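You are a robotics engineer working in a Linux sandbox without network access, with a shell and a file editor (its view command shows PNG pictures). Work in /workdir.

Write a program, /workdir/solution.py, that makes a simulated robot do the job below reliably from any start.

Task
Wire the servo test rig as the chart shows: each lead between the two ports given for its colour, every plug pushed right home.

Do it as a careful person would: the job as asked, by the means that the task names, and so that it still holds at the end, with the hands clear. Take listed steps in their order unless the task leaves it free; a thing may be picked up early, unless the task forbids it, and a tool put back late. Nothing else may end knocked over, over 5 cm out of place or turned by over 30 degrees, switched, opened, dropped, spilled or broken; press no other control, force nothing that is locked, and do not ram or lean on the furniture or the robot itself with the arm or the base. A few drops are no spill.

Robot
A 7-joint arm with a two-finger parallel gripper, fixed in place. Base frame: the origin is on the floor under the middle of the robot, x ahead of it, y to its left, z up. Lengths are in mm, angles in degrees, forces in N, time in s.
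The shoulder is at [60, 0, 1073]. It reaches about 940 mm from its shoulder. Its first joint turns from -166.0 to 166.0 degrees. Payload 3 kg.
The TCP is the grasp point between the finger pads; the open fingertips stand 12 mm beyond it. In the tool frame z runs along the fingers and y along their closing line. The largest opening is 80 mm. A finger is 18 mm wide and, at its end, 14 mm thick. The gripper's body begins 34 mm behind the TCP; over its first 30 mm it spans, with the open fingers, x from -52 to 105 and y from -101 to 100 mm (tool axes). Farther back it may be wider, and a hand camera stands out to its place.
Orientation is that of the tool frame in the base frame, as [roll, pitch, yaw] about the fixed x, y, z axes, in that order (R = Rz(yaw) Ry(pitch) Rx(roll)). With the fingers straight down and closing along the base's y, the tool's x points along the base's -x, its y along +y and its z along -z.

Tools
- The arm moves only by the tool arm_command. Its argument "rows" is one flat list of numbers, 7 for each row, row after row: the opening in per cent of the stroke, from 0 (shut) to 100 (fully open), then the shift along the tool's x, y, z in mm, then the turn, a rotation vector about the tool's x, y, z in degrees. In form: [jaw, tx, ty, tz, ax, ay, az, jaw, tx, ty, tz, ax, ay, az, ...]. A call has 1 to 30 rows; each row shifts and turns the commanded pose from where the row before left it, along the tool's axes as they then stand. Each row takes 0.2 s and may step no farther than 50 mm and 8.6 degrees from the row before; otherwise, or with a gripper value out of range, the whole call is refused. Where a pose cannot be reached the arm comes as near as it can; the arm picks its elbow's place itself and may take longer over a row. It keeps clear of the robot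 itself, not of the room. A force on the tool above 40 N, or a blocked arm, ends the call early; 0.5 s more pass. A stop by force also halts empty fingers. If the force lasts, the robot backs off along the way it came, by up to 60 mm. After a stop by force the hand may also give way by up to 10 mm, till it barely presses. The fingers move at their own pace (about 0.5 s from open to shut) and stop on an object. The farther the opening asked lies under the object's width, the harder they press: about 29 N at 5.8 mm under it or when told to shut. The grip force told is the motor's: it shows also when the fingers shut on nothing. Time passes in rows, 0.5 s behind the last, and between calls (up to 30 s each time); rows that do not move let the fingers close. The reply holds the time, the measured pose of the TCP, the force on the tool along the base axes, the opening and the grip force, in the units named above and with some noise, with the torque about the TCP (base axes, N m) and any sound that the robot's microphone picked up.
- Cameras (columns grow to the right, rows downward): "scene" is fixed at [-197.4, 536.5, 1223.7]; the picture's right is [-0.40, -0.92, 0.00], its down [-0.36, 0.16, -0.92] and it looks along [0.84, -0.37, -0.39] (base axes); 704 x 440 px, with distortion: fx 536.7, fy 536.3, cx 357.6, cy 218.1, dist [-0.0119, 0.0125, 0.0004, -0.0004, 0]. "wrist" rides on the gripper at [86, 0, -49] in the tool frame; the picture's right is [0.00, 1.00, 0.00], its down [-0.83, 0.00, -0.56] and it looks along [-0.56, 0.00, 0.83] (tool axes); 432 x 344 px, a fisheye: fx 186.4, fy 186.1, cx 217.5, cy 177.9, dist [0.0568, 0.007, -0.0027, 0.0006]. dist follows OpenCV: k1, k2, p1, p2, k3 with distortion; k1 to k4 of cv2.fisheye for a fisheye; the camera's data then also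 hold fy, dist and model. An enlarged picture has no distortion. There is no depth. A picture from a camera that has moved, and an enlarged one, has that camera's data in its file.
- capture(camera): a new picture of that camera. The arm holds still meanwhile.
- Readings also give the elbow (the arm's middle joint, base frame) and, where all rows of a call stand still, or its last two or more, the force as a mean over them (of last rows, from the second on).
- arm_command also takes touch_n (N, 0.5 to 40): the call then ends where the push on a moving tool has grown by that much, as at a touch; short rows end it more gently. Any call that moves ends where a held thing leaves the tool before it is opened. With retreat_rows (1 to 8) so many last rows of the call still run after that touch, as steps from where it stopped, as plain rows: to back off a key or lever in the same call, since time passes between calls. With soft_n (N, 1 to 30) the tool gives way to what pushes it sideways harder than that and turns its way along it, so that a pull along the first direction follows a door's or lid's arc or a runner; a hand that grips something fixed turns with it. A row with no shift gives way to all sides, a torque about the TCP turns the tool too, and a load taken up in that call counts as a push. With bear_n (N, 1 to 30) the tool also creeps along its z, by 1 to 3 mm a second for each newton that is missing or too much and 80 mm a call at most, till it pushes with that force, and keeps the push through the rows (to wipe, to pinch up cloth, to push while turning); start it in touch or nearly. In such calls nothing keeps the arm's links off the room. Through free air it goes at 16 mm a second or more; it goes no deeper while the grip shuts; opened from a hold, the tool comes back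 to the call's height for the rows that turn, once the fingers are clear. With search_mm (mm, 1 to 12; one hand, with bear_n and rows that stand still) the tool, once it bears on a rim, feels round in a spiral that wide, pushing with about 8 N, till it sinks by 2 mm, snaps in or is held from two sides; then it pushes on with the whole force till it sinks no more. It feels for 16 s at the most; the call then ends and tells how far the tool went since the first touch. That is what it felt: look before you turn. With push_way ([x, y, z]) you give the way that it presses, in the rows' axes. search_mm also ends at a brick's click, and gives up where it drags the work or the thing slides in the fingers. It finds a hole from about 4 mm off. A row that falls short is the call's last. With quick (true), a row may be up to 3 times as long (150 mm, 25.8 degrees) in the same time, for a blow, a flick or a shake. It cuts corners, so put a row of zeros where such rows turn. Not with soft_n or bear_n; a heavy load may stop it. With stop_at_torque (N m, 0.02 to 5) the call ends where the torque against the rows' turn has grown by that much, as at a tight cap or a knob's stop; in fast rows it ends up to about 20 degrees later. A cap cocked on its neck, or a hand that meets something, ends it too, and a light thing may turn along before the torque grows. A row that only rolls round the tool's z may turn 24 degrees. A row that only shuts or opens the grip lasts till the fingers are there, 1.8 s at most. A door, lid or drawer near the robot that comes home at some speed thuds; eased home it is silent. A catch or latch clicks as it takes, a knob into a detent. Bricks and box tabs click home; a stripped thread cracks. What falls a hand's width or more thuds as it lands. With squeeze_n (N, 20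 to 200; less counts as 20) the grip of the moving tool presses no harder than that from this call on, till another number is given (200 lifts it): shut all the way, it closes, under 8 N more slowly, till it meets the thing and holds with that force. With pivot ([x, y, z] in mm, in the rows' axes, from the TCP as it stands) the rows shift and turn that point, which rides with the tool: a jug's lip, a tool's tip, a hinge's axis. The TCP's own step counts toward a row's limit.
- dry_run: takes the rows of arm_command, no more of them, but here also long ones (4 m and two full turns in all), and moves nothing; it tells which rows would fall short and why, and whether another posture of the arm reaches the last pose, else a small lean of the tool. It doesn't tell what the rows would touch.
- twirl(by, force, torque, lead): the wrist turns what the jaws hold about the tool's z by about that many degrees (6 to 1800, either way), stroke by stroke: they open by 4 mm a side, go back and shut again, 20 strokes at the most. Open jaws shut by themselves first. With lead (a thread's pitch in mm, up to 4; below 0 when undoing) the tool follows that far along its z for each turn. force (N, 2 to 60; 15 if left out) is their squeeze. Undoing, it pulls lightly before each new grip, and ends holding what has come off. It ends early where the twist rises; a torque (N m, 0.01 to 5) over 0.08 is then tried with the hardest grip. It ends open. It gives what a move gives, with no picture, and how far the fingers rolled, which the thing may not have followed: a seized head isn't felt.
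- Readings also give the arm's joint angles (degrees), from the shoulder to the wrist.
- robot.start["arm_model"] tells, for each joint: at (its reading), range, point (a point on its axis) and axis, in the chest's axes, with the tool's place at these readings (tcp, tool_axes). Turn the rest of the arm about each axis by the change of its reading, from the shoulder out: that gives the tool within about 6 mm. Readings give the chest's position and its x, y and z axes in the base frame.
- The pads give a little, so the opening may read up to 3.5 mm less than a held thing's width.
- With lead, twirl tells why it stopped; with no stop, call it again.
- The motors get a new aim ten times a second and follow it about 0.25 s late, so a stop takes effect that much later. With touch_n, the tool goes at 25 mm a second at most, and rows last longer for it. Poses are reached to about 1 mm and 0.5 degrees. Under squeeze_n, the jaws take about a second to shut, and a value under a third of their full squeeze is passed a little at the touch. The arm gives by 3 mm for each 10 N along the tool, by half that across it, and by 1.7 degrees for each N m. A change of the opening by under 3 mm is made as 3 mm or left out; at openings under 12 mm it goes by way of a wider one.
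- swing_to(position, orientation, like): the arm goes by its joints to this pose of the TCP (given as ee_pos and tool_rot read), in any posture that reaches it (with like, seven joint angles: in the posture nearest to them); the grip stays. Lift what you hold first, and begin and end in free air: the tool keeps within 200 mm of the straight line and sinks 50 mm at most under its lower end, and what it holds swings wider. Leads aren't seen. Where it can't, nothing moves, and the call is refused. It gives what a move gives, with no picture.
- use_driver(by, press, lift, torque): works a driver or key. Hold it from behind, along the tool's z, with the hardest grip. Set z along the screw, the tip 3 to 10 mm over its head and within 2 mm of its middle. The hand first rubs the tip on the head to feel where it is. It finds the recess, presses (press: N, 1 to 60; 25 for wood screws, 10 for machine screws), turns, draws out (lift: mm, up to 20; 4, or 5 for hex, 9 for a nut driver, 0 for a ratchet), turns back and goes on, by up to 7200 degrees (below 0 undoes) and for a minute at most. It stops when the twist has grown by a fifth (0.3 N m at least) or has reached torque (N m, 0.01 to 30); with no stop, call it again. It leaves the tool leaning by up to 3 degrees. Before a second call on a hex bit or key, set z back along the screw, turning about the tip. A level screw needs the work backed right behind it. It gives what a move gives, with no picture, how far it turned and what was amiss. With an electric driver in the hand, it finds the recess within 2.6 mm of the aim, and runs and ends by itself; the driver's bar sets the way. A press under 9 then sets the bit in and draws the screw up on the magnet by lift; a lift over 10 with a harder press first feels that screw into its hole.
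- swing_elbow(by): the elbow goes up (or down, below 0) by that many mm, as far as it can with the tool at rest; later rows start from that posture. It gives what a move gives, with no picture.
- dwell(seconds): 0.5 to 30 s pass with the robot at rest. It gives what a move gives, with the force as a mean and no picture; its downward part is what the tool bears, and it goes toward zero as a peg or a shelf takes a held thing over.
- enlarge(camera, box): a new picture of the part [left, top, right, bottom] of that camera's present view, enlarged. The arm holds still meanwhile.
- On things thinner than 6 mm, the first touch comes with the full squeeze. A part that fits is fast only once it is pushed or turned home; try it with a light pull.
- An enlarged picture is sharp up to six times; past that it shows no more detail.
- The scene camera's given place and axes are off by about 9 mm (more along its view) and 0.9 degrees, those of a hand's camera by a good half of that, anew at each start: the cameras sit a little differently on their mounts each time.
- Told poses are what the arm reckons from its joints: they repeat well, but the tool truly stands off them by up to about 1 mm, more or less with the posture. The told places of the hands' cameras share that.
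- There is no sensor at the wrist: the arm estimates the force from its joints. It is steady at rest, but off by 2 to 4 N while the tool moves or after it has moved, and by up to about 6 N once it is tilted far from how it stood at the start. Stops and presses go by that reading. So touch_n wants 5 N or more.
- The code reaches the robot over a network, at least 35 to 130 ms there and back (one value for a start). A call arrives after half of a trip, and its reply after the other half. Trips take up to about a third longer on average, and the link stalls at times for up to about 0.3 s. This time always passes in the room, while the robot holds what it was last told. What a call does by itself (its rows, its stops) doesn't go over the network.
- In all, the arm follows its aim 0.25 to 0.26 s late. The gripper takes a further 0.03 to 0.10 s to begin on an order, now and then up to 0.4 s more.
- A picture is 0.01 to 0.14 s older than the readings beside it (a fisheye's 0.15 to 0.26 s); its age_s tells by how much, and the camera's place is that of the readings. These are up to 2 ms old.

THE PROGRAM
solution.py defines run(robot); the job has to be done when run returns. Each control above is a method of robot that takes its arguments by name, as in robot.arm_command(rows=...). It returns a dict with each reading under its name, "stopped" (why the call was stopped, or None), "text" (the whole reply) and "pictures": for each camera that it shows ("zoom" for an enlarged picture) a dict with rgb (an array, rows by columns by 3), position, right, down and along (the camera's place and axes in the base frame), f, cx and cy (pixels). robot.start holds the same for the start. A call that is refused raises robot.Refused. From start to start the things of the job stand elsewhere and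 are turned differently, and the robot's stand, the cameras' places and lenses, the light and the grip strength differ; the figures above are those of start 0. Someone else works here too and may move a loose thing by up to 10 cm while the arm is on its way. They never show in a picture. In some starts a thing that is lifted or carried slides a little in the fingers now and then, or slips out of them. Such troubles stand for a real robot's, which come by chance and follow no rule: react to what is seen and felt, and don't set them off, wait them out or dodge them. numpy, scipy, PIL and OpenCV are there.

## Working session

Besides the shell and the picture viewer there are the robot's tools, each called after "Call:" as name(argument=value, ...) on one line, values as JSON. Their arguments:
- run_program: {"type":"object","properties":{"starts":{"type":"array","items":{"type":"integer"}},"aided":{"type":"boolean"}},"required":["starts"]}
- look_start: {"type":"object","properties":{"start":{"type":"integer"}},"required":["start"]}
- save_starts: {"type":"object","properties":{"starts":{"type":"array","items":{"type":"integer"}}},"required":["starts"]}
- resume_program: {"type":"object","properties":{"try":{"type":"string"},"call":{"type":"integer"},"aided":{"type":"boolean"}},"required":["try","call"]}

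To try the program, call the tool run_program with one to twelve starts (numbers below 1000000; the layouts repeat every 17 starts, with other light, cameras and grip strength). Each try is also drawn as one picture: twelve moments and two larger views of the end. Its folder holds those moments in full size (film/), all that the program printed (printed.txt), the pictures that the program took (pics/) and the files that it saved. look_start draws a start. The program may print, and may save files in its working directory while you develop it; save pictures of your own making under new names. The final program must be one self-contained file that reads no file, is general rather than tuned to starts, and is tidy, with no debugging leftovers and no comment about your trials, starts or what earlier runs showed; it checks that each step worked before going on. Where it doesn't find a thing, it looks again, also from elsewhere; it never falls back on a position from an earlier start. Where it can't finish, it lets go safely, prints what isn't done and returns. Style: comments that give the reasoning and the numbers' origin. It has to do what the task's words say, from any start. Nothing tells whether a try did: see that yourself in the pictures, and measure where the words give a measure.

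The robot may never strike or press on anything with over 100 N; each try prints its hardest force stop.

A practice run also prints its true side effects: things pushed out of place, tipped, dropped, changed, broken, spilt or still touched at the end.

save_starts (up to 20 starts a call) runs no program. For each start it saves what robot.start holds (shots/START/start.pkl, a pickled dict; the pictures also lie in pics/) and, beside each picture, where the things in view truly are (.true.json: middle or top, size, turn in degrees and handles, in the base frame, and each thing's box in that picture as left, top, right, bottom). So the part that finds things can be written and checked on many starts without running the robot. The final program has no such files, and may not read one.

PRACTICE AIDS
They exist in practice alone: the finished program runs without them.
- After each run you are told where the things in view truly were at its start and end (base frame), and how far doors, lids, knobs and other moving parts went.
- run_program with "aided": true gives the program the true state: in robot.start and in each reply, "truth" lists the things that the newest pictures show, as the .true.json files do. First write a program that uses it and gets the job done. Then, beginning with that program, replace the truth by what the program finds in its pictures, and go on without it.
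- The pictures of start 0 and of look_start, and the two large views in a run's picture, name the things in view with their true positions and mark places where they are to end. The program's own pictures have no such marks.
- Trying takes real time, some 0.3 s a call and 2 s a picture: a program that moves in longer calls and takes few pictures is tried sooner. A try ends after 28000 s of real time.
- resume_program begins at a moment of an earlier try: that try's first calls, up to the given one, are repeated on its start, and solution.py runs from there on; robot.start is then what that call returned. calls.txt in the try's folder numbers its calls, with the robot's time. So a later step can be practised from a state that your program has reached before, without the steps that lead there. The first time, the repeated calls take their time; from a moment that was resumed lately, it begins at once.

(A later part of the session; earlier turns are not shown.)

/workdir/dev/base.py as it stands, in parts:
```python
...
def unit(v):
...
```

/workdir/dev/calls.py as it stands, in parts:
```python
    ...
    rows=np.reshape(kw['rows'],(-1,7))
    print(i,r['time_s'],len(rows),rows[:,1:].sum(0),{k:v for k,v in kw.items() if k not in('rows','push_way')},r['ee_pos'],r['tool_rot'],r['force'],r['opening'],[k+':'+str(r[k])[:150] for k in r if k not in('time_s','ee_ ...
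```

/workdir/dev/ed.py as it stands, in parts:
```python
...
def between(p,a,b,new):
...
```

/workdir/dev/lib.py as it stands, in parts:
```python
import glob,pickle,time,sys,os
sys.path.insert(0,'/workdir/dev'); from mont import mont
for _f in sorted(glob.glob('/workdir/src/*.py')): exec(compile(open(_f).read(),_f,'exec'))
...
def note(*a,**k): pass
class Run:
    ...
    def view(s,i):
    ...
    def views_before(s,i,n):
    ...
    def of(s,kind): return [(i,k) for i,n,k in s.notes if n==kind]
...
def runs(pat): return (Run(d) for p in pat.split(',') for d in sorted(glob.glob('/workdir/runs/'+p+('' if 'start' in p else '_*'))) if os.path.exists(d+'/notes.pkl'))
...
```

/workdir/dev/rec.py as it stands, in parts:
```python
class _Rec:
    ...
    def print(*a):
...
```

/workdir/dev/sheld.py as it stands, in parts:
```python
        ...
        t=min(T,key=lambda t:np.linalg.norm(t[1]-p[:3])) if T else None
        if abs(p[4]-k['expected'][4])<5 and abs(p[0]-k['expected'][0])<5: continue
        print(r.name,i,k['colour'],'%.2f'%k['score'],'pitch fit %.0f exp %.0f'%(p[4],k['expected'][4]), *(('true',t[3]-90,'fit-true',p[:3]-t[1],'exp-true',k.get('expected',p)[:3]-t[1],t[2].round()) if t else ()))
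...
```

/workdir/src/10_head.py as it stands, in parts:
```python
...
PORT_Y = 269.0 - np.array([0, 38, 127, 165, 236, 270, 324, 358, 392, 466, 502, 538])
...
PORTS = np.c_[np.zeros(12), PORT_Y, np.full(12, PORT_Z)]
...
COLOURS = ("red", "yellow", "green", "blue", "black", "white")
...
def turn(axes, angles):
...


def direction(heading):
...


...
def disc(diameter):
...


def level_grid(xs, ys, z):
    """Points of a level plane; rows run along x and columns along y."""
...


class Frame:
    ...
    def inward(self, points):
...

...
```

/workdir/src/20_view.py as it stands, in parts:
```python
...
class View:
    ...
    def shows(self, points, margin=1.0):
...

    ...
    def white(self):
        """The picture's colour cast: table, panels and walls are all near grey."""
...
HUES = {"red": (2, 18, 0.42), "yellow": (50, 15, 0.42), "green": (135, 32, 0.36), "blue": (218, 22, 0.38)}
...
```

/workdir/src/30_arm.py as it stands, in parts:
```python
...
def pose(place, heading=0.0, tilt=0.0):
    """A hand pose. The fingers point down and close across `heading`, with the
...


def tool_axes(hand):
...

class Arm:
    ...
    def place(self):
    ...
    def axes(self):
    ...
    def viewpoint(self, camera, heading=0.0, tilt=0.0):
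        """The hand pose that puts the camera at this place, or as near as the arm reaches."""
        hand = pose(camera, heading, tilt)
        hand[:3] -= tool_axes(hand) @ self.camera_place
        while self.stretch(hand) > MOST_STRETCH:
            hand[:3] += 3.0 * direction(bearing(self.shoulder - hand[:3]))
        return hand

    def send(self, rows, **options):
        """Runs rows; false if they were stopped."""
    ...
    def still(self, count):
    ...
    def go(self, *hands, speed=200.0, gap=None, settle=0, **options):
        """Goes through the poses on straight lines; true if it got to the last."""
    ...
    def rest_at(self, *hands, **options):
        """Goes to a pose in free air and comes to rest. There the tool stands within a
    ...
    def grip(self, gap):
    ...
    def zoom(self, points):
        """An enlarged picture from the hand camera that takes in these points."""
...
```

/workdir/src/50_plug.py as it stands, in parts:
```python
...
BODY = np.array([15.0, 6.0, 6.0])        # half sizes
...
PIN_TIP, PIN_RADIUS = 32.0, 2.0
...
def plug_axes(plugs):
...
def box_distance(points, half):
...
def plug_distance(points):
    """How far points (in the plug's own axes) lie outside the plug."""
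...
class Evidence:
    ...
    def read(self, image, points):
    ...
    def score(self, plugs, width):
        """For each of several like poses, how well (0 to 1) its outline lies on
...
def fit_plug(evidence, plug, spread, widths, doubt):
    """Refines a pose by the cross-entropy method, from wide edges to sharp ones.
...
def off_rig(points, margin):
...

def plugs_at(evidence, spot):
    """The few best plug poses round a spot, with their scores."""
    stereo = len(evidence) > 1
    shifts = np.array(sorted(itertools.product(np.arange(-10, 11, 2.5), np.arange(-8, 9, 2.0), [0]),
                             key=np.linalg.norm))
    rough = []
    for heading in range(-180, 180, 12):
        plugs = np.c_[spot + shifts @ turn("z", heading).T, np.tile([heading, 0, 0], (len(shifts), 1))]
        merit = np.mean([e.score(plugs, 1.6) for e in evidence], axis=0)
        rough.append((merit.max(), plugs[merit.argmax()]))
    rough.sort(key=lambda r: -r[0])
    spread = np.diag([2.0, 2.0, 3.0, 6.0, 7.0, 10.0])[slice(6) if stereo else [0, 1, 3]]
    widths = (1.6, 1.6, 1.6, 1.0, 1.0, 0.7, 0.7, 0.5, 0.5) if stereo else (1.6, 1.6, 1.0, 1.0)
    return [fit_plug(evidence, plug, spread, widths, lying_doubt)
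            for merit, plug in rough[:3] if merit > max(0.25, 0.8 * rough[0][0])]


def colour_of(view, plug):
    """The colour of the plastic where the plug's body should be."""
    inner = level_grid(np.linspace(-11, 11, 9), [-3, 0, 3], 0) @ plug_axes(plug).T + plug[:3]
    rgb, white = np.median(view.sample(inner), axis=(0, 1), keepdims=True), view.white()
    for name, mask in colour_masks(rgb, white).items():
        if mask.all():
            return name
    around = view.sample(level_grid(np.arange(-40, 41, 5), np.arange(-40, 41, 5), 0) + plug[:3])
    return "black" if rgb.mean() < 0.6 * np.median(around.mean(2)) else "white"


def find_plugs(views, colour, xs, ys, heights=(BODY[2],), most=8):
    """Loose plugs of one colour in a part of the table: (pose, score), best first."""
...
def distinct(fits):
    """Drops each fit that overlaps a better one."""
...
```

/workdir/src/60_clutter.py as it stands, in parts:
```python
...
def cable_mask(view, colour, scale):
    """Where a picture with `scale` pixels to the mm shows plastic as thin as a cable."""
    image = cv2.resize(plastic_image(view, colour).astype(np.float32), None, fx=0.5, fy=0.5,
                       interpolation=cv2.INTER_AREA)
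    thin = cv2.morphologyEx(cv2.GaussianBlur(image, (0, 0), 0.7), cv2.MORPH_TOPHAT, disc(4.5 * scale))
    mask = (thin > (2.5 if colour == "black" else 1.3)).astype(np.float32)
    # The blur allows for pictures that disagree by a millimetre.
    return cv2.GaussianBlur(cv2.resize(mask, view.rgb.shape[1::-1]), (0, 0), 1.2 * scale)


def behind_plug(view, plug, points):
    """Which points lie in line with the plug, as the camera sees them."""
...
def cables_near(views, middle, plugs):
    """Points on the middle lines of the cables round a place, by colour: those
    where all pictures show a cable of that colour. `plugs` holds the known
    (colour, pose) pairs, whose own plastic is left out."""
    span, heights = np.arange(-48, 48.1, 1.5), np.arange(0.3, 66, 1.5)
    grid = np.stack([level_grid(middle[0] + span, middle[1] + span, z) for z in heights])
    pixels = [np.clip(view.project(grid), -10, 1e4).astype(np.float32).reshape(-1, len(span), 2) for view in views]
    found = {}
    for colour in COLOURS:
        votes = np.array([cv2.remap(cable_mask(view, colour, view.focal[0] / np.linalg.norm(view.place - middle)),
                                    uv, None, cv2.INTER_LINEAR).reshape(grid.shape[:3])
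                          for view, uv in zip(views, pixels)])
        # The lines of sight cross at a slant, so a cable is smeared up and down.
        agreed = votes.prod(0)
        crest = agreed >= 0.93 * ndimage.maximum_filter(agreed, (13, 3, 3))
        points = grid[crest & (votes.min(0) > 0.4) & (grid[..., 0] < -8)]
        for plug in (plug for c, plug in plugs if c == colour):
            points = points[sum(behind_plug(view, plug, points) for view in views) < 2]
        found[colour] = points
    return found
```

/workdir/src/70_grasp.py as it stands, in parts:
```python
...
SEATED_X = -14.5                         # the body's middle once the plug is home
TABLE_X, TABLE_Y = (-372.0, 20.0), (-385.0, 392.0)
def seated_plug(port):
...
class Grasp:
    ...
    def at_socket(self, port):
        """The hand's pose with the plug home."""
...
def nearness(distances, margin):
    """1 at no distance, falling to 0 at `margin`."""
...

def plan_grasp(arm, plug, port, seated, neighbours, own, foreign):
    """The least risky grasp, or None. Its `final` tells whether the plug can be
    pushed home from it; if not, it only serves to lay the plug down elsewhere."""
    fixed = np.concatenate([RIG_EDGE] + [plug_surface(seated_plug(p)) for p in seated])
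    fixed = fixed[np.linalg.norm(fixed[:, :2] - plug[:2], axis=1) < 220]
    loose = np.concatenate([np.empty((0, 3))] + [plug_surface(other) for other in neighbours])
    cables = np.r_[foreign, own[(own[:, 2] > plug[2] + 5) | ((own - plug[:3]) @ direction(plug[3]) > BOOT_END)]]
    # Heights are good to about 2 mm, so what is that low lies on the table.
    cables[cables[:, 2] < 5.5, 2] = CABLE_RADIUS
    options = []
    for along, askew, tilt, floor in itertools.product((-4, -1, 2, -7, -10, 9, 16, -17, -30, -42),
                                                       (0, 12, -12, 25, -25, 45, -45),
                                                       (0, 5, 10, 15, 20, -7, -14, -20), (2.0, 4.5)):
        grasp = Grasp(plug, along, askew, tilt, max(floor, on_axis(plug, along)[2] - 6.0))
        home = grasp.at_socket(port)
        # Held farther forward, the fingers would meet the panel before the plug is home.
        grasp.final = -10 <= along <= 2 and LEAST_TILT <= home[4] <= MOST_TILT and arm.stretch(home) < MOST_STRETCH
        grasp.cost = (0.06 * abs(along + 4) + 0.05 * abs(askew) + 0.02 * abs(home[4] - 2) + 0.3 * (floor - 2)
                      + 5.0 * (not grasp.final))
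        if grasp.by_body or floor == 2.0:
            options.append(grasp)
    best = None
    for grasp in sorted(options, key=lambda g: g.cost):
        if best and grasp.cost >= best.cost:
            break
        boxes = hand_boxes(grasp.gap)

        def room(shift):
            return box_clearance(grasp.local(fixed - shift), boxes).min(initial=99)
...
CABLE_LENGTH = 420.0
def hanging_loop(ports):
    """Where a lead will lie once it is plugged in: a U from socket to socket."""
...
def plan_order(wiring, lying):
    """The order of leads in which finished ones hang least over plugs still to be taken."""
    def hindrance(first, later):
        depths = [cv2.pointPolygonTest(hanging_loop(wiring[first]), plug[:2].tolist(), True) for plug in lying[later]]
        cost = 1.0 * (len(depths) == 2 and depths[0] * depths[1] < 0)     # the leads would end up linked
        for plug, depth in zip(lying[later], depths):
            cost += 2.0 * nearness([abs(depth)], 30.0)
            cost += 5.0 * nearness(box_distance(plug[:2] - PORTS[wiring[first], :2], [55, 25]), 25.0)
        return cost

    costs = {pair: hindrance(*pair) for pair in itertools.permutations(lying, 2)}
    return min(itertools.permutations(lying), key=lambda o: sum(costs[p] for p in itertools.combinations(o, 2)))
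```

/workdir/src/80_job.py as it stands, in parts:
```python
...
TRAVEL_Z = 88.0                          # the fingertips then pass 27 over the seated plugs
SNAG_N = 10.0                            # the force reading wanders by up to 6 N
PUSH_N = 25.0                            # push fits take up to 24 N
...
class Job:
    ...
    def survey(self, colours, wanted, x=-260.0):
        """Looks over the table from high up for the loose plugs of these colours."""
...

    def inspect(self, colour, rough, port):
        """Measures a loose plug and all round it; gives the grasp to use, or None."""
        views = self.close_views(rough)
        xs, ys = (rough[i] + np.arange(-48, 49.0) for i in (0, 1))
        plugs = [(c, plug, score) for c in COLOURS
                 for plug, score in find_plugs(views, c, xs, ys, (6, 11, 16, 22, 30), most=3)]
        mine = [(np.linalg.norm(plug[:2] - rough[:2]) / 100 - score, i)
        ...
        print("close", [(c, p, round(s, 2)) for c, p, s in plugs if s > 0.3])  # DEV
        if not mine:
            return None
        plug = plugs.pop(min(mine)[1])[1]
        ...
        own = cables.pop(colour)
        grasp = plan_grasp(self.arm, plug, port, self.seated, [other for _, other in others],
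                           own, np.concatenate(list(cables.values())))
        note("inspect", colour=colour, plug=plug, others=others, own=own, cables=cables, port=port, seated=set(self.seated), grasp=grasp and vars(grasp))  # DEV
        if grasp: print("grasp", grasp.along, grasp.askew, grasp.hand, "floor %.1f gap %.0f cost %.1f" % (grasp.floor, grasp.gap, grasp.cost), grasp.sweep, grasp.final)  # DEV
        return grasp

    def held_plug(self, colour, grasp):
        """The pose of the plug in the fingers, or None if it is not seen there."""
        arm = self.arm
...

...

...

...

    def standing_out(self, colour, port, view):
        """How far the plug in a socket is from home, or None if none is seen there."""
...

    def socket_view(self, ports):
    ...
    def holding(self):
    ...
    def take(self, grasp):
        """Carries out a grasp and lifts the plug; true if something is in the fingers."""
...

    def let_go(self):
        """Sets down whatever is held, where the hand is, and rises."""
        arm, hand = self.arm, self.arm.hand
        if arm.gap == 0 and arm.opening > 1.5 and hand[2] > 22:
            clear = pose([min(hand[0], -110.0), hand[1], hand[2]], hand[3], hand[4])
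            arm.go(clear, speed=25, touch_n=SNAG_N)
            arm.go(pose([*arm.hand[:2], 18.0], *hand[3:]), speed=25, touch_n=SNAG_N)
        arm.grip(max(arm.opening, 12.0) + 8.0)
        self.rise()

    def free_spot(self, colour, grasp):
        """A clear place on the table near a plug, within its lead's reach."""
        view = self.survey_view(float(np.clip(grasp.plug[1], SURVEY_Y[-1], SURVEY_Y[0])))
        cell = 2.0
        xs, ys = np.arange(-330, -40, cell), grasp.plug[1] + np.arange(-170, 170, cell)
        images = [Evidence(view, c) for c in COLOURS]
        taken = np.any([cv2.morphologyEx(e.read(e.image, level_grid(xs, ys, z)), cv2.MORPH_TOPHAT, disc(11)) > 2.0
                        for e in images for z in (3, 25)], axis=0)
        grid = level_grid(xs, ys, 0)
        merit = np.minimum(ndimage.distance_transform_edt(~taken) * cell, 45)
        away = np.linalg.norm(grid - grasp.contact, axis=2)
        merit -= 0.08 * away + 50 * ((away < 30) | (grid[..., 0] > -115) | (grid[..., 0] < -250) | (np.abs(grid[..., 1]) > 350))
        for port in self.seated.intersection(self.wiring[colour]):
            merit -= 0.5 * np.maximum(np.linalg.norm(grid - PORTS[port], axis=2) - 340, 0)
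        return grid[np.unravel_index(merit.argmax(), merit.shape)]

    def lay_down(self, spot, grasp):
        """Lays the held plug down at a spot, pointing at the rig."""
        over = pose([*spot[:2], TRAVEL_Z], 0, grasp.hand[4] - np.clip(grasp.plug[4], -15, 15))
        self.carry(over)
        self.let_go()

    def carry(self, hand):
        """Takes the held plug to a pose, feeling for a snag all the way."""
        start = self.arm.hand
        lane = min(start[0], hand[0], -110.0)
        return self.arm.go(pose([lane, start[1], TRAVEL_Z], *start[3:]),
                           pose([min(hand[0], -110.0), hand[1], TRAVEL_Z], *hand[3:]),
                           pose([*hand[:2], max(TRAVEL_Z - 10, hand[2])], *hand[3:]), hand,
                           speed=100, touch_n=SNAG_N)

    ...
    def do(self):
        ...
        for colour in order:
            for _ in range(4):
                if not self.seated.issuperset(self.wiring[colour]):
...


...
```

View /workdir/v/a.png

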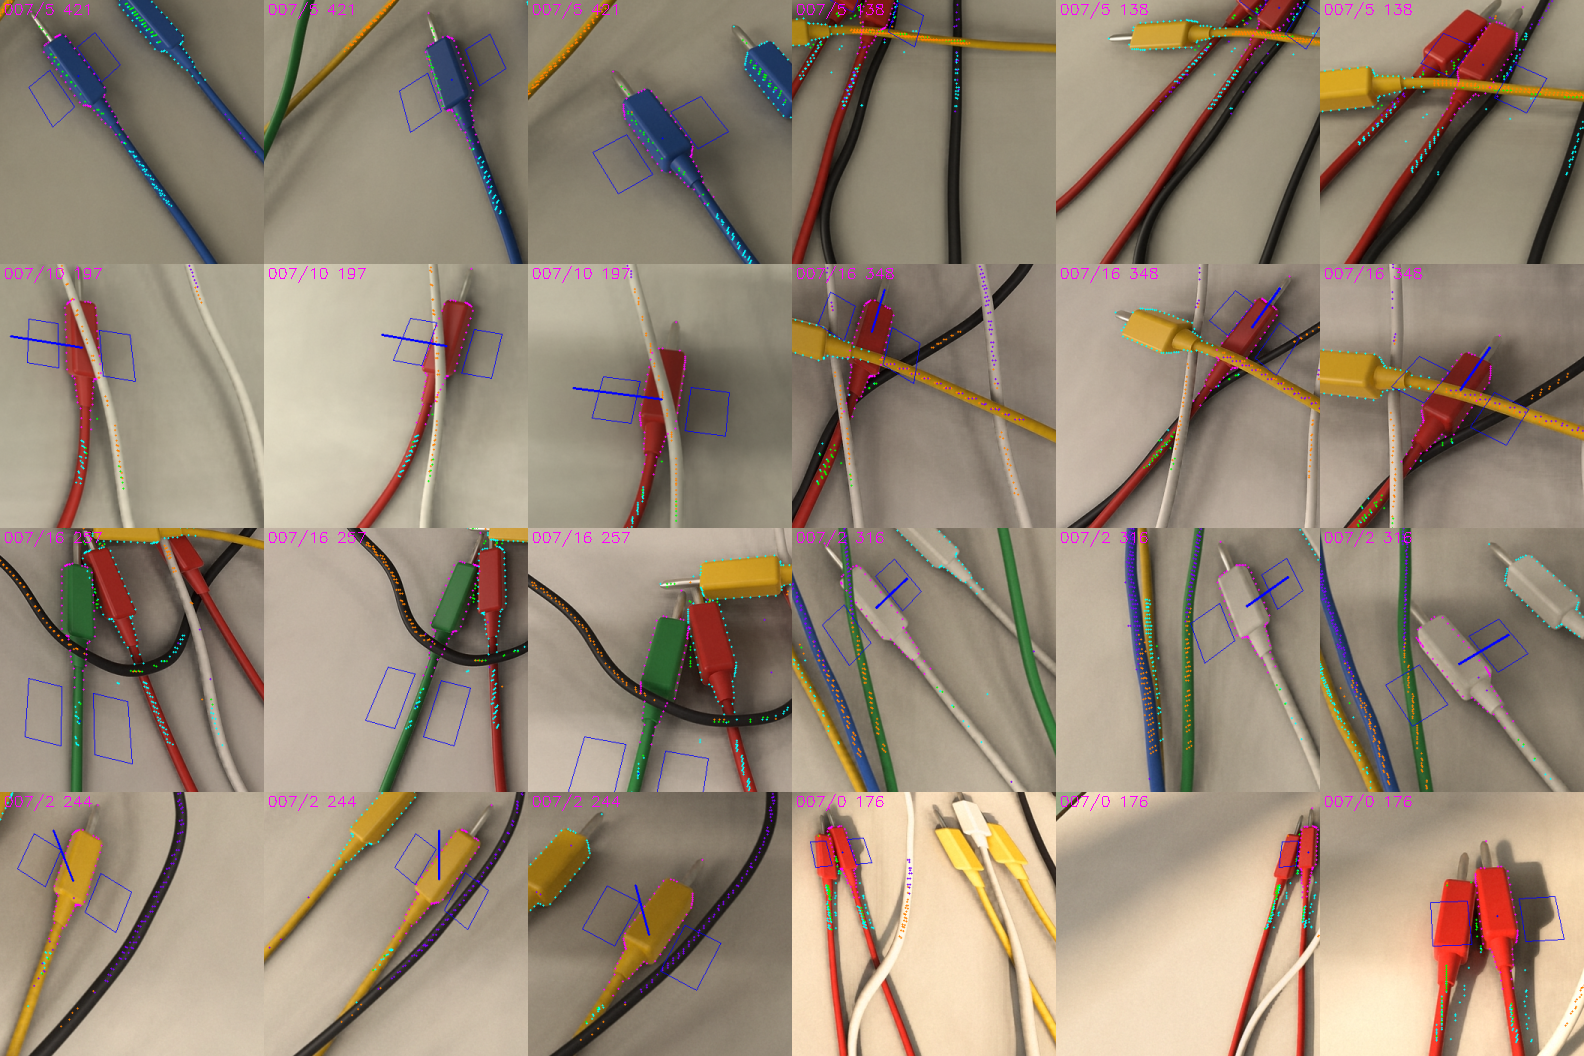

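```bash
cd /workdir && cat > dev/stops.py <<'E'
import sys; sys.path.insert(0,'/workdir/dev')
from lib import *
for r in runs(sys.argv[1]):
    for i,(n,kw,x) in enumerate(r.log):
        if 'limit' in str(x.get('stopped')) or 'block' in str(x.get('stopped')) or (x.get('heard') and x['heard']!='snap'): print(r.name,i,r.frame.inward(x['ee_pos']),x['opening'],{k:v for k,v in kw.items() if k not in('rows','push_way')},str(x['stopped'])[:80],x.get('heard'))
    E=[]
    for i,k in r.of('held'):
        v=r.view(i); T=[t for t in v.truth if t[0]==k['colour']]; p=k['expected']
        if T: t=min(T,key=lambda t:np.linalg.norm(t[1]-p[:3])); E.append('%d:%s%s'%(i,(t[1]-p[:3]).round().astype(int).tolist(),t[3]-90))
    print(r.name,' '.join(E).replace(', ',','))
E
python3 dev/stops.py 007; python3 dev/calls.py 007_start0 391 396 | cut -c1-400
```

```text
007/0 412 [-113.5    5.2  103.4] 12.0 {} stopped in row 3: the force on the tool passed its limit at 50 N (the readings a None
007/0 37:[0,0,1]1 65:[-1,0,1]1 92:[1,0,-1]1 134:[0,0,1]1 159:[-1,0,-1]-3 232:[0,0,1]0 255:[-2,0,1]0 278:[1,-1,-1]-3 369:[-2,-1,1]1
007/10 37:[-1,0,0]1 60:[-3,0,-1]-1 85:[-1,0,0]0 108:[0,0,0]3 132:[0,-1,0]0 155:[-3,0,-1]-1 180:[-1,0,0]0 220:[1,0,1]0 243:[-1,0,0]0 266:[0,0,-1]0
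007/16 37:[0,0,-1]-2 60:[1,0,0]-1 83:[0,1,0]0 106:[1,0,0]2 175:[1,1,-1]0 242:[12,0,-9]-9 285:[0,0,-1]-1 310:[-4,1,-3]2 333:[1,1,-1]1 374:[1,0,-1]0
007/2 42:[0,0,0]-1 65:[0,0,-2]-1 88:[4,-1,-2]2 112:[0,0,0]0 137:[2,0,-1]0 160:[1,0,-1]0 183:[1,0,-2]-1 254:[1,0,-1]0 277:[3,-1,0]1 301:[1,0,0]-1 326:[0,-1,-1]2 351:[1,0,0]2
007/3 171 [ -35.3 -141.2   19.9] 18.1 {} stopped in row 1: the force on the tool passed its limit at 40 N (the readings a None
007/3 37:[1,0,0]-1 60:[1,0,1]0 129:[1,-1,1]2 152:[8,0,-1]2 190:[3,0,2]3 245:[1,0,1]0 272:[0,0,-2]-1
007/5 37:[-1,0,1]1 68:[0,0,0]0 92:[-1,0,-1]-1 117:[-1,0,0]0 209:[-1,0,0]0 232:[-2,0,-1]-1 260:[0,0,0]3 285:[2,0,1]1 309:[-1,0,0]0 337:[-1,0,0]0 360:[0,0,0]0 383:[-1,1,-1]-1 406:[0,0,0]-1
391 778.1 16 [ -7.1   0.  -72.7   0.   -0.   -0. ] {'touch_n': 10.0} [541.8, 253.1, 827.8] [180.0, 15.0, -88.1] [0.1, 1.4, -0.5] 11.3 ["joints allow a turn about the tool's z of:[230.0, -100.0]"]
392 781.8 12 [-12.3 -76.9  36.5  10.5   4.2  45.8] {'touch_n': 10.0} [587.5, 212.7, 826.2] [179.7, 12.5, -122.7] [-0.4, 5.7, -0.9] 11.3 ["joints allow a turn about the tool's z of:[200.0, -140.0]", "stopped in row 6:the force on the tool changed by as much as was asked; the commanded pose now lies on the row's line, as far along as the tool got"]
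393 782.6 1 [ 0.  0.  0.  0. -0. -0.] {'touch_n': 10.0} [587.2, 212.3, 826.3] [179.7, 12.5, -122.7] [0.0, 6.5, -1.0] 11.3 ["joints allow a turn about the tool's z of:[200.0, -140.0]"]
394 786.3 14 [14.7 -0.  68.4  0.  -0.   0. ] {'touch_n': 10.0} [587.9, 216.1, 759.6] [179.7, 13.0, -122.2] [0.1, 5.4, 3.6] 11.3 ["joints allow a turn about the tool's z of:[210.0, -120.0]", "stopped in row 14:the force on the tool changed by as much as was asked; the commanded pose now lies on the row's line, as far along as the tool got"]
395 789.2 1 [0. 0. 0. 0. 0. 0.] {} [587.8, 217.7, 760.9] [179.8, 13.2, -122.1] [-0.1, 2.4, 2.1] 20.2 ["joints allow a turn about the tool's z of:[210.0, -120.0]"]
396 790.4 3 [-14.3   0.  -66.7  -0.    0.    0. ] {} [587.0, 213.9, 826.6] [179.8, 12.8, -122.1] [-0.8, 1.1, 0.9] 20.4 ["joints allow a turn about the tool's z of:[200.0, -140.0]"]
```

```bash
cd /workdir && ls runs/007_start0/film; python3 dev/calls.py 007_start0 405 412 | cut -c1-200; python3 - <<'E'
import cv2,glob
f=sorted(glob.glob('/workdir/runs/007_start0/film/*'))
im=cv2.imread(f[-1]); print(im.shape); cv2.imwrite('/workdir/v/a.png',im)
E
```

```text
00_0s.png
01_23s.png
02_54s.png
03_112s.png
04_143s.png
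05_184s.png
06_245s.png
07_319s.png
08_408s.png
09_541s.png
10_677s.png
11_822s.png
405 804.0 8 [-15.7   8.5  -0.    0.   -0.1 -63.7] {} [555.2, 245.5, 840.4] [-179.8, 0.1, -71.3] [0.1, 0.8, 1.2] 0.0 ["joints allow a turn about the tool's z of:[240.0, -110.0]"]
406 805.4 4 [-0.   0.  63.5  0.   0.  -0. ] {} [555.0, 245.5, 776.6] [180.0, 0.0, -71.0] [-0.4, 1.4, 1.0] 0.0 ["joints allow a turn about the tool's z of:[240.0, -110.0]"]
407 807.6 8 [22. -0. 12. -0. -0. -0.] {'touch_n': 10.0} [562.8, 224.9, 764.8] [-179.9, 0.0, -71.0] [0.5, 2.9, -0.1] 0.0 ["joints allow a turn about the tool's z of:[250.0, -110.0]"]
408 813.1 1 [0. 0. 0. 0. 0. 0.] {} [562.9, 226.0, 765.4] [-179.9, 0.0, -70.9] [1.4, 4.2, 0.3] 12.0 ["joints allow a turn about the tool's z of:[250.0, -110.0]"]
409 814.1 3 [ 0.  -0.  11.1  0.   0.  -0. ] {'touch_n': 10.0} [562.9, 226.3, 764.4] [-179.9, 0.0, -70.9] [1.4, 4.5, 0.2] 12.0 ["joints allow a turn about the tool's z of:[250.0, -110.0]", "stopped in 
410 819.7 1 [0. 0. 0. 0. 0. 0.] {} [562.9, 226.3, 764.3] [-179.9, 0.0, -70.9] [1.0, 4.4, 0.1] 12.0 ["joints allow a turn about the tool's z of:[250.0, -110.0]"]
411 821.0 3 [ -0.    0.  -63.5   0.    0.    0. ] {} [562.4, 230.3, 823.5] [179.5, 0.2, -70.3] [9.5, 15.6, -11.7] 12.0 ["joints allow a turn about the tool's z of:[240.0, -110.0]"]
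412 822.0 8 [  19.6   20.8 -153.     2.8   -5.    63.6] {} [558.7, 231.1, 843.3] [178.9, 1.3, -79.6] [-0.8, 2.2, -1.1] 12.0 ["joints allow a turn about the tool's z of:[240.0, -120.0]", 'stops so far:
(400, 640, 3)
```

View /workdir/v/a.png

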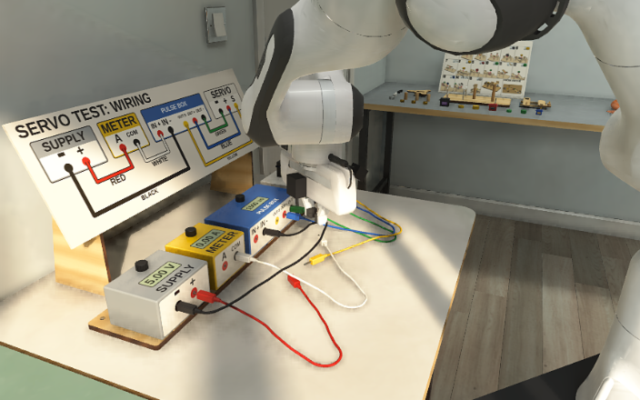

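```bash
cd /workdir && python3 - <<'E'
import sys; sys.path.insert(0,'dev'); from ed import *
between('50_plug.py','def plugs_at(','def colour_of','''def plugs_at(evidence, spot):
    """The few best plug poses round a spot, with their scores."""
    stereo = len(evidence) > 1
    shifts = np.array(sorted(itertools.product(np.arange(-15, 16, 2.5), np.arange(-14, 15, 2.0), [0]),
                             key=np.linalg.norm))
    rough = []
    for heading in range(-180, 180, 12):
        plugs = np.c_[spot + shifts @ turn("z", heading).T, np.tile([heading, 0, 0], (len(shifts), 1))]
        merit = np.mean([e.score(plugs, 1.6) for e in evidence], axis=0)
        # Two plugs side by side make one spot, so each side of it gets its say.
        for side in (shifts[:, 1] >= 0, shifts[:, 1] < 0):
            rough.append((plugs[side][merit[side].argmax()], merit[side].max()))
    rough.sort(key=lambda r: -r[1])
    starts = [r for r in rough[:3] if r[1] > 0.8 * rough[0][1]] + distinct(rough[:20])[1:2]
    spread = np.diag([2.0, 2.0, 3.0, 6.0, 7.0, 10.0])[slice(6) if stereo else [0, 1, 3]]
    widths = (1.6, 1.6, 1.6, 1.0, 1.0, 0.7, 0.7, 0.5, 0.5) if stereo else (1.6, 1.6, 1.0, 1.0)
    return [fit_plug(evidence, plug, spread, widths, lying_doubt) for plug, merit in starts if merit > 0.25]


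''')
sub('60_clutter.py',('''    mask = (thin > (2.5 if colour == "black" else 1.3)).astype(np.float32)
''','''    rgb = cv2.resize(view.rgb, thin.shape[::-1], interpolation=cv2.INTER_AREA) / view.white()
    grey = np.ptp(rgb, axis=2) < 0.25 * rgb.max(2) + 8
    mask = ((thin > (2.5 if colour == "black" else 1.3)) & (grey | (colour in HUES))).astype(np.float32)
'''),
('''        for plug in (plug for c, plug in plugs if c == colour):
            points = points[sum(behind_plug(view, plug, points) for view in views) < 2]
''','''        for plug_colour, plug in plugs:
            points = points[plug_distance((points - plug[:3]) @ plug_axes(plug)) > 0.8]
            if plug_colour == colour:
                points = points[sum(behind_plug(view, plug, points) for view in views) < 2]
        # A cable goes on; a few points by themselves are a chance match.
        points = points[(np.linalg.norm(points[:, None] - points, axis=2) < 9).sum(1) > 3]
'''))
sub('70_grasp.py',('''        if grasp.by_body or floor == 2.0:
''','''        # Shutting askew turns the plug, for which its pin needs room.
        tip = grasp.contact + (PIN_TIP - along) * direction(grasp.hand[3])
        if (grasp.by_body or floor == 2.0) and (askew == 0 or off_rig(tip, 0.15 * abs(askew))):
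'''),
("0.05 * abs(askew)","0.07 * abs(askew)"),("abs(home[4] - 2)","abs(home[4] - 1)"),
('''    def hindrance(first, later):
        depths = [cv2.pointPolygonTest(hanging_loop(wiring[first]), plug[:2].tolist(), True) for plug in lying[later]]
        cost = 1.0 * (len(depths) == 2 and depths[0] * depths[1] < 0)     # the leads would end up linked
        for plug, depth in zip(lying[later], depths):
            cost += 2.0 * nearness([abs(depth)], 30.0)
            cost += 5.0 * nearness(box_distance(plug[:2] - PORTS[wiring[first], :2], [55, 25]), 25.0)
        return cost

    costs = {pair: hindrance(*pair) for pair in itertools.permutations(lying, 2)}
    return min(itertools.permutations(lying), key=lambda o: sum(costs[p] for p in itertools.combinations(o, 2)))
''','''    def hindrance(ports, plug):
        depth = cv2.pointPolygonTest(hanging_loop(ports), plug[:2].tolist(), True)
        return (0.6 * (depth > 0) + 2.0 * nearness([abs(depth)], 30.0)
                + 5.0 * nearness(box_distance(plug[:2] - PORTS[ports, :2], [55, 25]), 25.0))

    def total(order):
        # Only one plug of a lead is taken from where it lies, so the easier one counts most.
        plugs = [sum((costs[first, later] for first in order[:i]), np.zeros(len(lying[later])))
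                 for i, later in enumerate(order) if lying[later]]
        return sum(cost.min() + 0.3 * cost.max() for cost in plugs)

    costs = {(first, later): np.array([hindrance(wiring[first], plug) for plug in lying[later]])
             for first, later in itertools.permutations(lying, 2)}
    return min(itertools.permutations(lying), key=total)


# ---------------------------------------------------- planning a place to lie

def free_room(view):
    """A function that tells how far points of the table are from any lead or its edge."""
    cell = 2.0
    xs, ys = np.arange(TABLE_X[0], -10, cell), np.arange(*TABLE_Y, cell)
    grid = level_grid(xs, ys, BODY[2])
    free = view.shows(grid, 3)
    for evidence in (Evidence(view, colour) for colour in COLOURS):
        flat = cv2.GaussianBlur(evidence.read(evidence.image, grid), (0, 0), 0.6)
        thin = cv2.morphologyEx(flat, cv2.MORPH_TOPHAT, disc(22 / cell)) > 1.5
        labels, _ = ndimage.label(thin, np.ones((3, 3)))
        free &= ~(thin & (np.bincount(labels.ravel())[labels] > 12))
    room = ndimage.distance_transform_edt(np.pad(free, 1))[1:-1, 1:-1] * cell
    note("room", room=room)  # DEV
    return lambda points: ndimage.map_coordinates(room, (points[:, :2] - [xs[0], ys[0]]).T / cell, order=1)


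HANG_BACK = 55.0                         # a held plug's cable droops this far behind the TCP
HANG_HEIGHT = 465.0                      # of the TCP when the other plug's pin just touches the table
STAND_OFF = 32.0                         # behind home, which leaves the pin 15 from the panel
ROOM_WANTED = 45.0                       # round a plug's middle, for the fingers and for error


def plan_layout(room, ports):
    """How to lay out a hanging lead. The free plug lands, and tips over the way the
    hand moves; the cable is paid out from it to a bend and on toward a socket, so
    that it lies in an open curve. Gives (socket, landing place, bend)."""
    length = HANG_HEIGHT - 60.0
    spots = level_grid(np.arange(-330, -90, 10), np.arange(-340, 341, 10), 0).reshape(-1, 3)
    options = []
    for (port, other, side), angle in itertools.product(((*ports, -1), (*ports[::-1], 1)), range(180, 301, 15)):
        way = direction(side * angle)
        end = np.array([SEATED_X - STAND_OFF - HANG_BACK, PORT_Y[port], 0])
        near = spots[np.linalg.norm(end - spots, axis=1) < length - 30]
        run = (length ** 2 - ((end - near) ** 2).sum(1)) / (2 * (length - (end - near) @ way))
        bends, plugs = near + run[:, None] * way, near + PIN_TIP * way
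        aside = side * np.cross(unit(end - bends), plugs - bends)[:, 2]
        fit = (run > 110) & (aside > 60) & (bends[:, 0] > TABLE_X[0] + 15) & (bends[:, 0] < -160) & (np.abs(bends[:, 1]) < 365)
        merit = (np.minimum(room(plugs), ROOM_WANTED) - 1000 * ~fit
                 - 0.05 * np.linalg.norm(plugs - [-170, PORT_Y[other], 0], axis=1) - 0.03 * (angle - 180))
        options.append((merit.max(), port, near[merit.argmax()], bends[merit.argmax()]))
    return max(options, key=lambda option: option[0])[1:]
'''))
sub('30_arm.py',('''        hand[:3] -= tool_axes(hand) @ self.camera_place
        while''','''        hand[:3] -= tool_axes(hand) @ self.camera_place
        return self.in_reach(hand)

    def in_reach(self, hand):
        hand = hand.copy()
        while'''))
between('80_job.py','    def held_plug(','    def standing_out','')
between('80_job.py','    def let_go(','    def do(','''    def let_go(self):
        """Opens the fingers and rises. A cable that has caught on them is felt,
        and is shed by shutting them or by opening them wider."""
        arm = self.arm
        for gap in (max(arm.opening, 12.0) + 8.0, 45.0, 5.0):
            arm.grip(gap)
            low = arm.hand
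            if arm.go(pose([*low[:2], max(low[2], TRAVEL_Z)], *low[3:]), speed=100, touch_n=SNAG_N):
                return
            print("caught", arm.force)  # DEV
            arm.go(low, speed=60)

    def room_below(self, y):
        """The free room round a part of the table, seen from where the hand is."""
        self.arm.send(self.arm.still(2))
        reach = 0.45 * self.arm.place[2] + 50
        return free_room(self.arm.zoom(level_grid([TABLE_X[0], -70], [y - reach, y + reach], 0)))

    def lay_down(self, colour, grasp):
        """Lays the held plug on a free place nearby, pointing at the rig."""
        arm = self.arm
        tilt = np.clip(grasp.hand[4] - grasp.plug[4], -15, 15)
        if arm.go(arm.in_reach(pose([-190, np.clip(arm.hand[1], -300, 300), 200], 0, tilt)), speed=100, touch_n=SNAG_N):
            spots = level_grid(np.arange(-290, -105, 5), np.arange(-340, 341, 5), 0).reshape(-1, 3)
            merit = (np.minimum(self.room_below(arm.hand[1])(spots), ROOM_WANTED)
                     - 0.08 * np.linalg.norm(spots[:, :2] - arm.hand[:2], axis=1))
            for port in self.seated.intersection(self.wiring[colour]):
                merit -= np.maximum(np.linalg.norm(spots - PORTS[port], axis=1) - 0.7 * CABLE_LENGTH, 0)
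            arm.go(arm.in_reach(pose([*spots[merit.argmax(), :2], 70], 0, tilt)), speed=100, touch_n=SNAG_N)
        print("laid", arm.hand, arm.reply["stopped"])  # DEV
        self.set_down()

    def set_down(self):
        """Lowers the held plug where it is and lets go."""
        hand = self.arm.hand
        self.arm.go(pose([*hand[:2], 18.0], *hand[3:]), speed=100, touch_n=SNAG_N)
        self.let_go()

    def lay_out(self, colour):
        """Hoists a lead by the plug that is held, clear of all others (dragged sideways
        it would hook them), and lays it out before its sockets. Gives the socket for the
        held plug, or None if the lead caught or was lost."""
        arm = self.arm

        def hanging_over(spot, height):
            return arm.in_reach(pose([spot[0] + HANG_BACK, spot[1], height]))

        high = HANG_HEIGHT + 75.0        # the free plug then passes over plugged leads
        x, y = arm.hand[:2]
        if not arm.go(hanging_over([np.clip(x - 50, -280, -150), y], high), speed=100, touch_n=SNAG_N) or not self.holding():
            print("hoist failed", arm.place, arm.force, arm.opening, arm.reply["stopped"])  # DEV
            return None
        ports = self.wiring[colour]
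        port, landing, bend = plan_layout(self.room_below(PORT_Y[ports].mean()), ports)
        print("layout", port, landing[:2], bend[:2].round())  # DEV
        note("layout", colour=colour, port=port, landing=landing, bend=bend)  # DEV
        arm.go(hanging_over(landing, high), speed=60, settle=5)
        at_bend = max(HANG_HEIGHT - np.linalg.norm(bend - landing), TRAVEL_Z)
        arm.go(hanging_over(landing, HANG_HEIGHT), hanging_over(bend, at_bend), speed=60)
        return port if self.holding() else None

    def carry(self, hand):
        """Takes the held plug to a pose before a socket, feeling for a snag all the way."""
        start = self.arm.hand
        return self.arm.go(pose([min(start[0], -110.0), *start[1:3]], *start[3:]),
                           pose([-110.0, hand[1], TRAVEL_Z], *hand[3:]),
                           pose([*hand[:2], TRAVEL_Z - 10], *hand[3:]), hand, speed=100, touch_n=SNAG_N)

    def push_in(self, home):
        """Pushes the held plug into the socket before it, `home` being the hand's pose
        at the end. Tells whether the pin went in, and whether it was heard to snap."""
        arm, pin = self.arm, PIN_TIP - BODY[0]

        def depth():
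            return pin + arm.place[0] - home[0]

        def snapped():
            return "snap" in str(arm.reply.get("heard"))

        arm.go(home - [pin + 6, 0, 0, 0, 0], speed=50, settle=1)
        # The pin's spring takes some 7 N on entering; more than that is the panel.
        arm.go(home - [pin - 10, 0, 0, 0, 0], speed=10, touch_n=12)
        print("entered %.1f" % depth(), arm.place - home[:3], arm.force, bool(arm.reply["stopped"]))  # DEV
        way = (arm.axes.T @ [1.0, 0, 0]).tolist()
        if arm.reply["stopped"] and not snapped():
            arm.send(arm.still(10), bear_n=PUSH_N, search_mm=5, push_way=way)
            print("search %.1f" % depth(), arm.place - home[:3], arm.force, arm.reply.get("heard"), arm.reply["stopped"])  # DEV
        for _ in range(2):
            if depth() > 6 and not snapped():
                arm.send(arm.still(8), bear_n=PUSH_N, push_way=way)
                print("bear", arm.place - home[:3], arm.reply.get("heard") or "NOSNAP", arm.reply["stopped"])  # DEV
        return snapped() or depth() > 6, snapped()

    def connect(self, colour):
        """One try at one plug of a lead."""
        arm = self.arm
        ports = [port for port in self.wiring[colour] if port not in self.seated]
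        self.survey([colour], len(ports))
        print("=====", colour, ports)  # DEV
        grasps = []
        for plug in self.lying[colour]:
            if all(grasp.cost > 1.5 for grasp in grasps):
                grasps += self.inspect(colour, plug, ports)
        if not grasps:
            return
        grasp = min(grasps, key=lambda g: g.cost)
        if not self.take(grasp):
            return self.set_down() if arm.gap == 0 else self.let_go()
        if not (grasp.final and self.holding()):
            return self.lay_down(colour, grasp)
        port = ports[0] if len(ports) == 1 else self.lay_out(colour)
        self.lying[colour] = [seated_plug(port) for port in ports]
        if port is None:
            return self.set_down()
        home = grasp.at_socket(port)
        if not (self.carry(home - [STAND_OFF, 0, 0, 0, 0]) and self.holding()):
            print("carry failed", arm.place, arm.force, arm.opening, arm.reply["stopped"])  # DEV
            return self.lay_down(colour, grasp)
        arm.send(arm.still(2)); p = seated_plug(port) - [STAND_OFF, 0, 0, 0, 0, 0]; p[:3] += arm.place - arm.hand[:3]; arm.zoom(p[:3] + 28 * np.r_[np.eye(3), -np.eye(3)]); note("held", colour=colour, plug=p, expected=p, score=0, place=arm.place, axes=arm.axes)  # DEV
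        entered, snapped = self.push_in(home)
        if not entered:
            arm.rest_at(arm.hand - [30, 0, 0, 0, 0], speed=60)
            return self.lay_down(colour, grasp)
        arm.grip(19)
        # Backward, because a press may leave the aim some millimetres deep in the panel.
        arm.go(arm.hand + [-6, 0, 16, 0, 0], arm.hand + [-18, 0, 40, 0, 0], speed=90)
        out = self.standing_out(colour, port, self.socket_view([port]))
        if snapped or out is not None:
            self.seated.add(port)

''')
sub('80_job.py',("def inspect(self, colour, rough, port):","def inspect(self, colour, rough, ports):"),("gives the grasp to use, or None.","gives the grasp to use, if any, in a list."),
("        if not mine:\n            return None","        if not mine:\n            return []"),("plug, port, self.seated","plug, ports, self.seated"),("port=port, seated","port=ports, seated"),
("        return grasp\n","        return [grasp] if grasp else []\n"),("for _ in range(4):","for _ in range(5):"))
sub('70_grasp.py',("def plan_grasp(arm, plug, port,","def plan_grasp(arm, plug, ports,"),("home = grasp.at_socket(port)","home = grasp.at_socket(farthest)"),
("    options = []\n    for along,","    farthest = max(ports, key=lambda port: np.linalg.norm(PORTS[port] - arm.shoulder))\n    options = []\n    for along,"))
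E
cat > dev/t7.py <<'E'
import sys; sys.path.insert(0,'/workdir/dev')
from lib import *
r=Run('007_start0'); room=free_room(r.view(19))
for p in ([0,5],[3,4],[8,9]): print(plan_layout(room,p))
for d,i in (('007_start0',176),('007_start5',138),('007_start5',421)):
    r=Run(d); k=dict(r.of('inspect'))[i]; vs=r.views_before(i,3); p=k['plug']; t=time.time()
    f=find_plugs(vs,k['colour'],p[0]+np.arange(-48,49.),p[1]+np.arange(-48,49.),(6,11,16,22,30),3); print(f,time.time()-t)
    cb=cables_near(vs,p[:3],[(k['colour'],q) for q,s in f]); print({c:len(v) for c,v in cb.items()})
    own=cb.pop(k['colour']); g=plan_grasp(r.arm(),f[0][0],[1,2],set(),[q for q,s in f[1:]],own,np.concatenate(list(cb.values()))); print(g.along,g.askew,g.cost,time.time()-t)
print(plan_order(dict(green=[8,9],red=[1,2]),dict(green=[p,p],red=[])))
E
python3 dev/t7.py; sh mk.sh
```

```text
(0, array([-150.,   90.,    0.]), array([-292.9,   90. ,    0. ]))
(4, array([-140.,  110.,    0.]), array([-309.6,   12.1,    0. ]))
(9, array([-330.,  -80.,    0.]), array([-330. , -250.4,    0. ]))
[(array([-111.1,  154.9,    6.5,    4.1,    1.5,   -4. ]), 0.7759811072476817), (array([-117.5,  170.4,    6.4,   -6.1,    1.7,    1. ]), 0.7620671908294104)] 0.9947054386138916
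{'red': 40, 'yellow': 0, 'green': 0, 'blue': 0, 'black': 20, 'white': 37}
2 -45 4.559482039146957 2.0630276203155518
[(array([-185.9,   29.2,    6.9,  -31. ,    2.7,   -2.6]), 0.6839640401467975), (array([-177. ,   42.9,    7. ,  -33.6,    0.9,   19.5]), 0.4561169219563316)] 0.9187889099121094
{'red': 73, 'yellow': 192, 'green': 0, 'blue': 0, 'black': 54, 'white': 0}
-42 0 9.401775428109827 2.113358974456787
[(array([-156.1, -260.3,    6. ,   32. ,    0.6,   -0.7]), 0.8000112684478977), (array([-132.8, -307.8,    6.1,   26.8,   -0.2,   -0.7]), 0.6609858532095761)] 0.7200868129730225
{'red': 0, 'yellow': 82, 'green': 0, 'blue': 38, 'black': 0, 'white': 0}
-4 0 0.031363335695423794 1.4611179828643799
('green', 'red')
```

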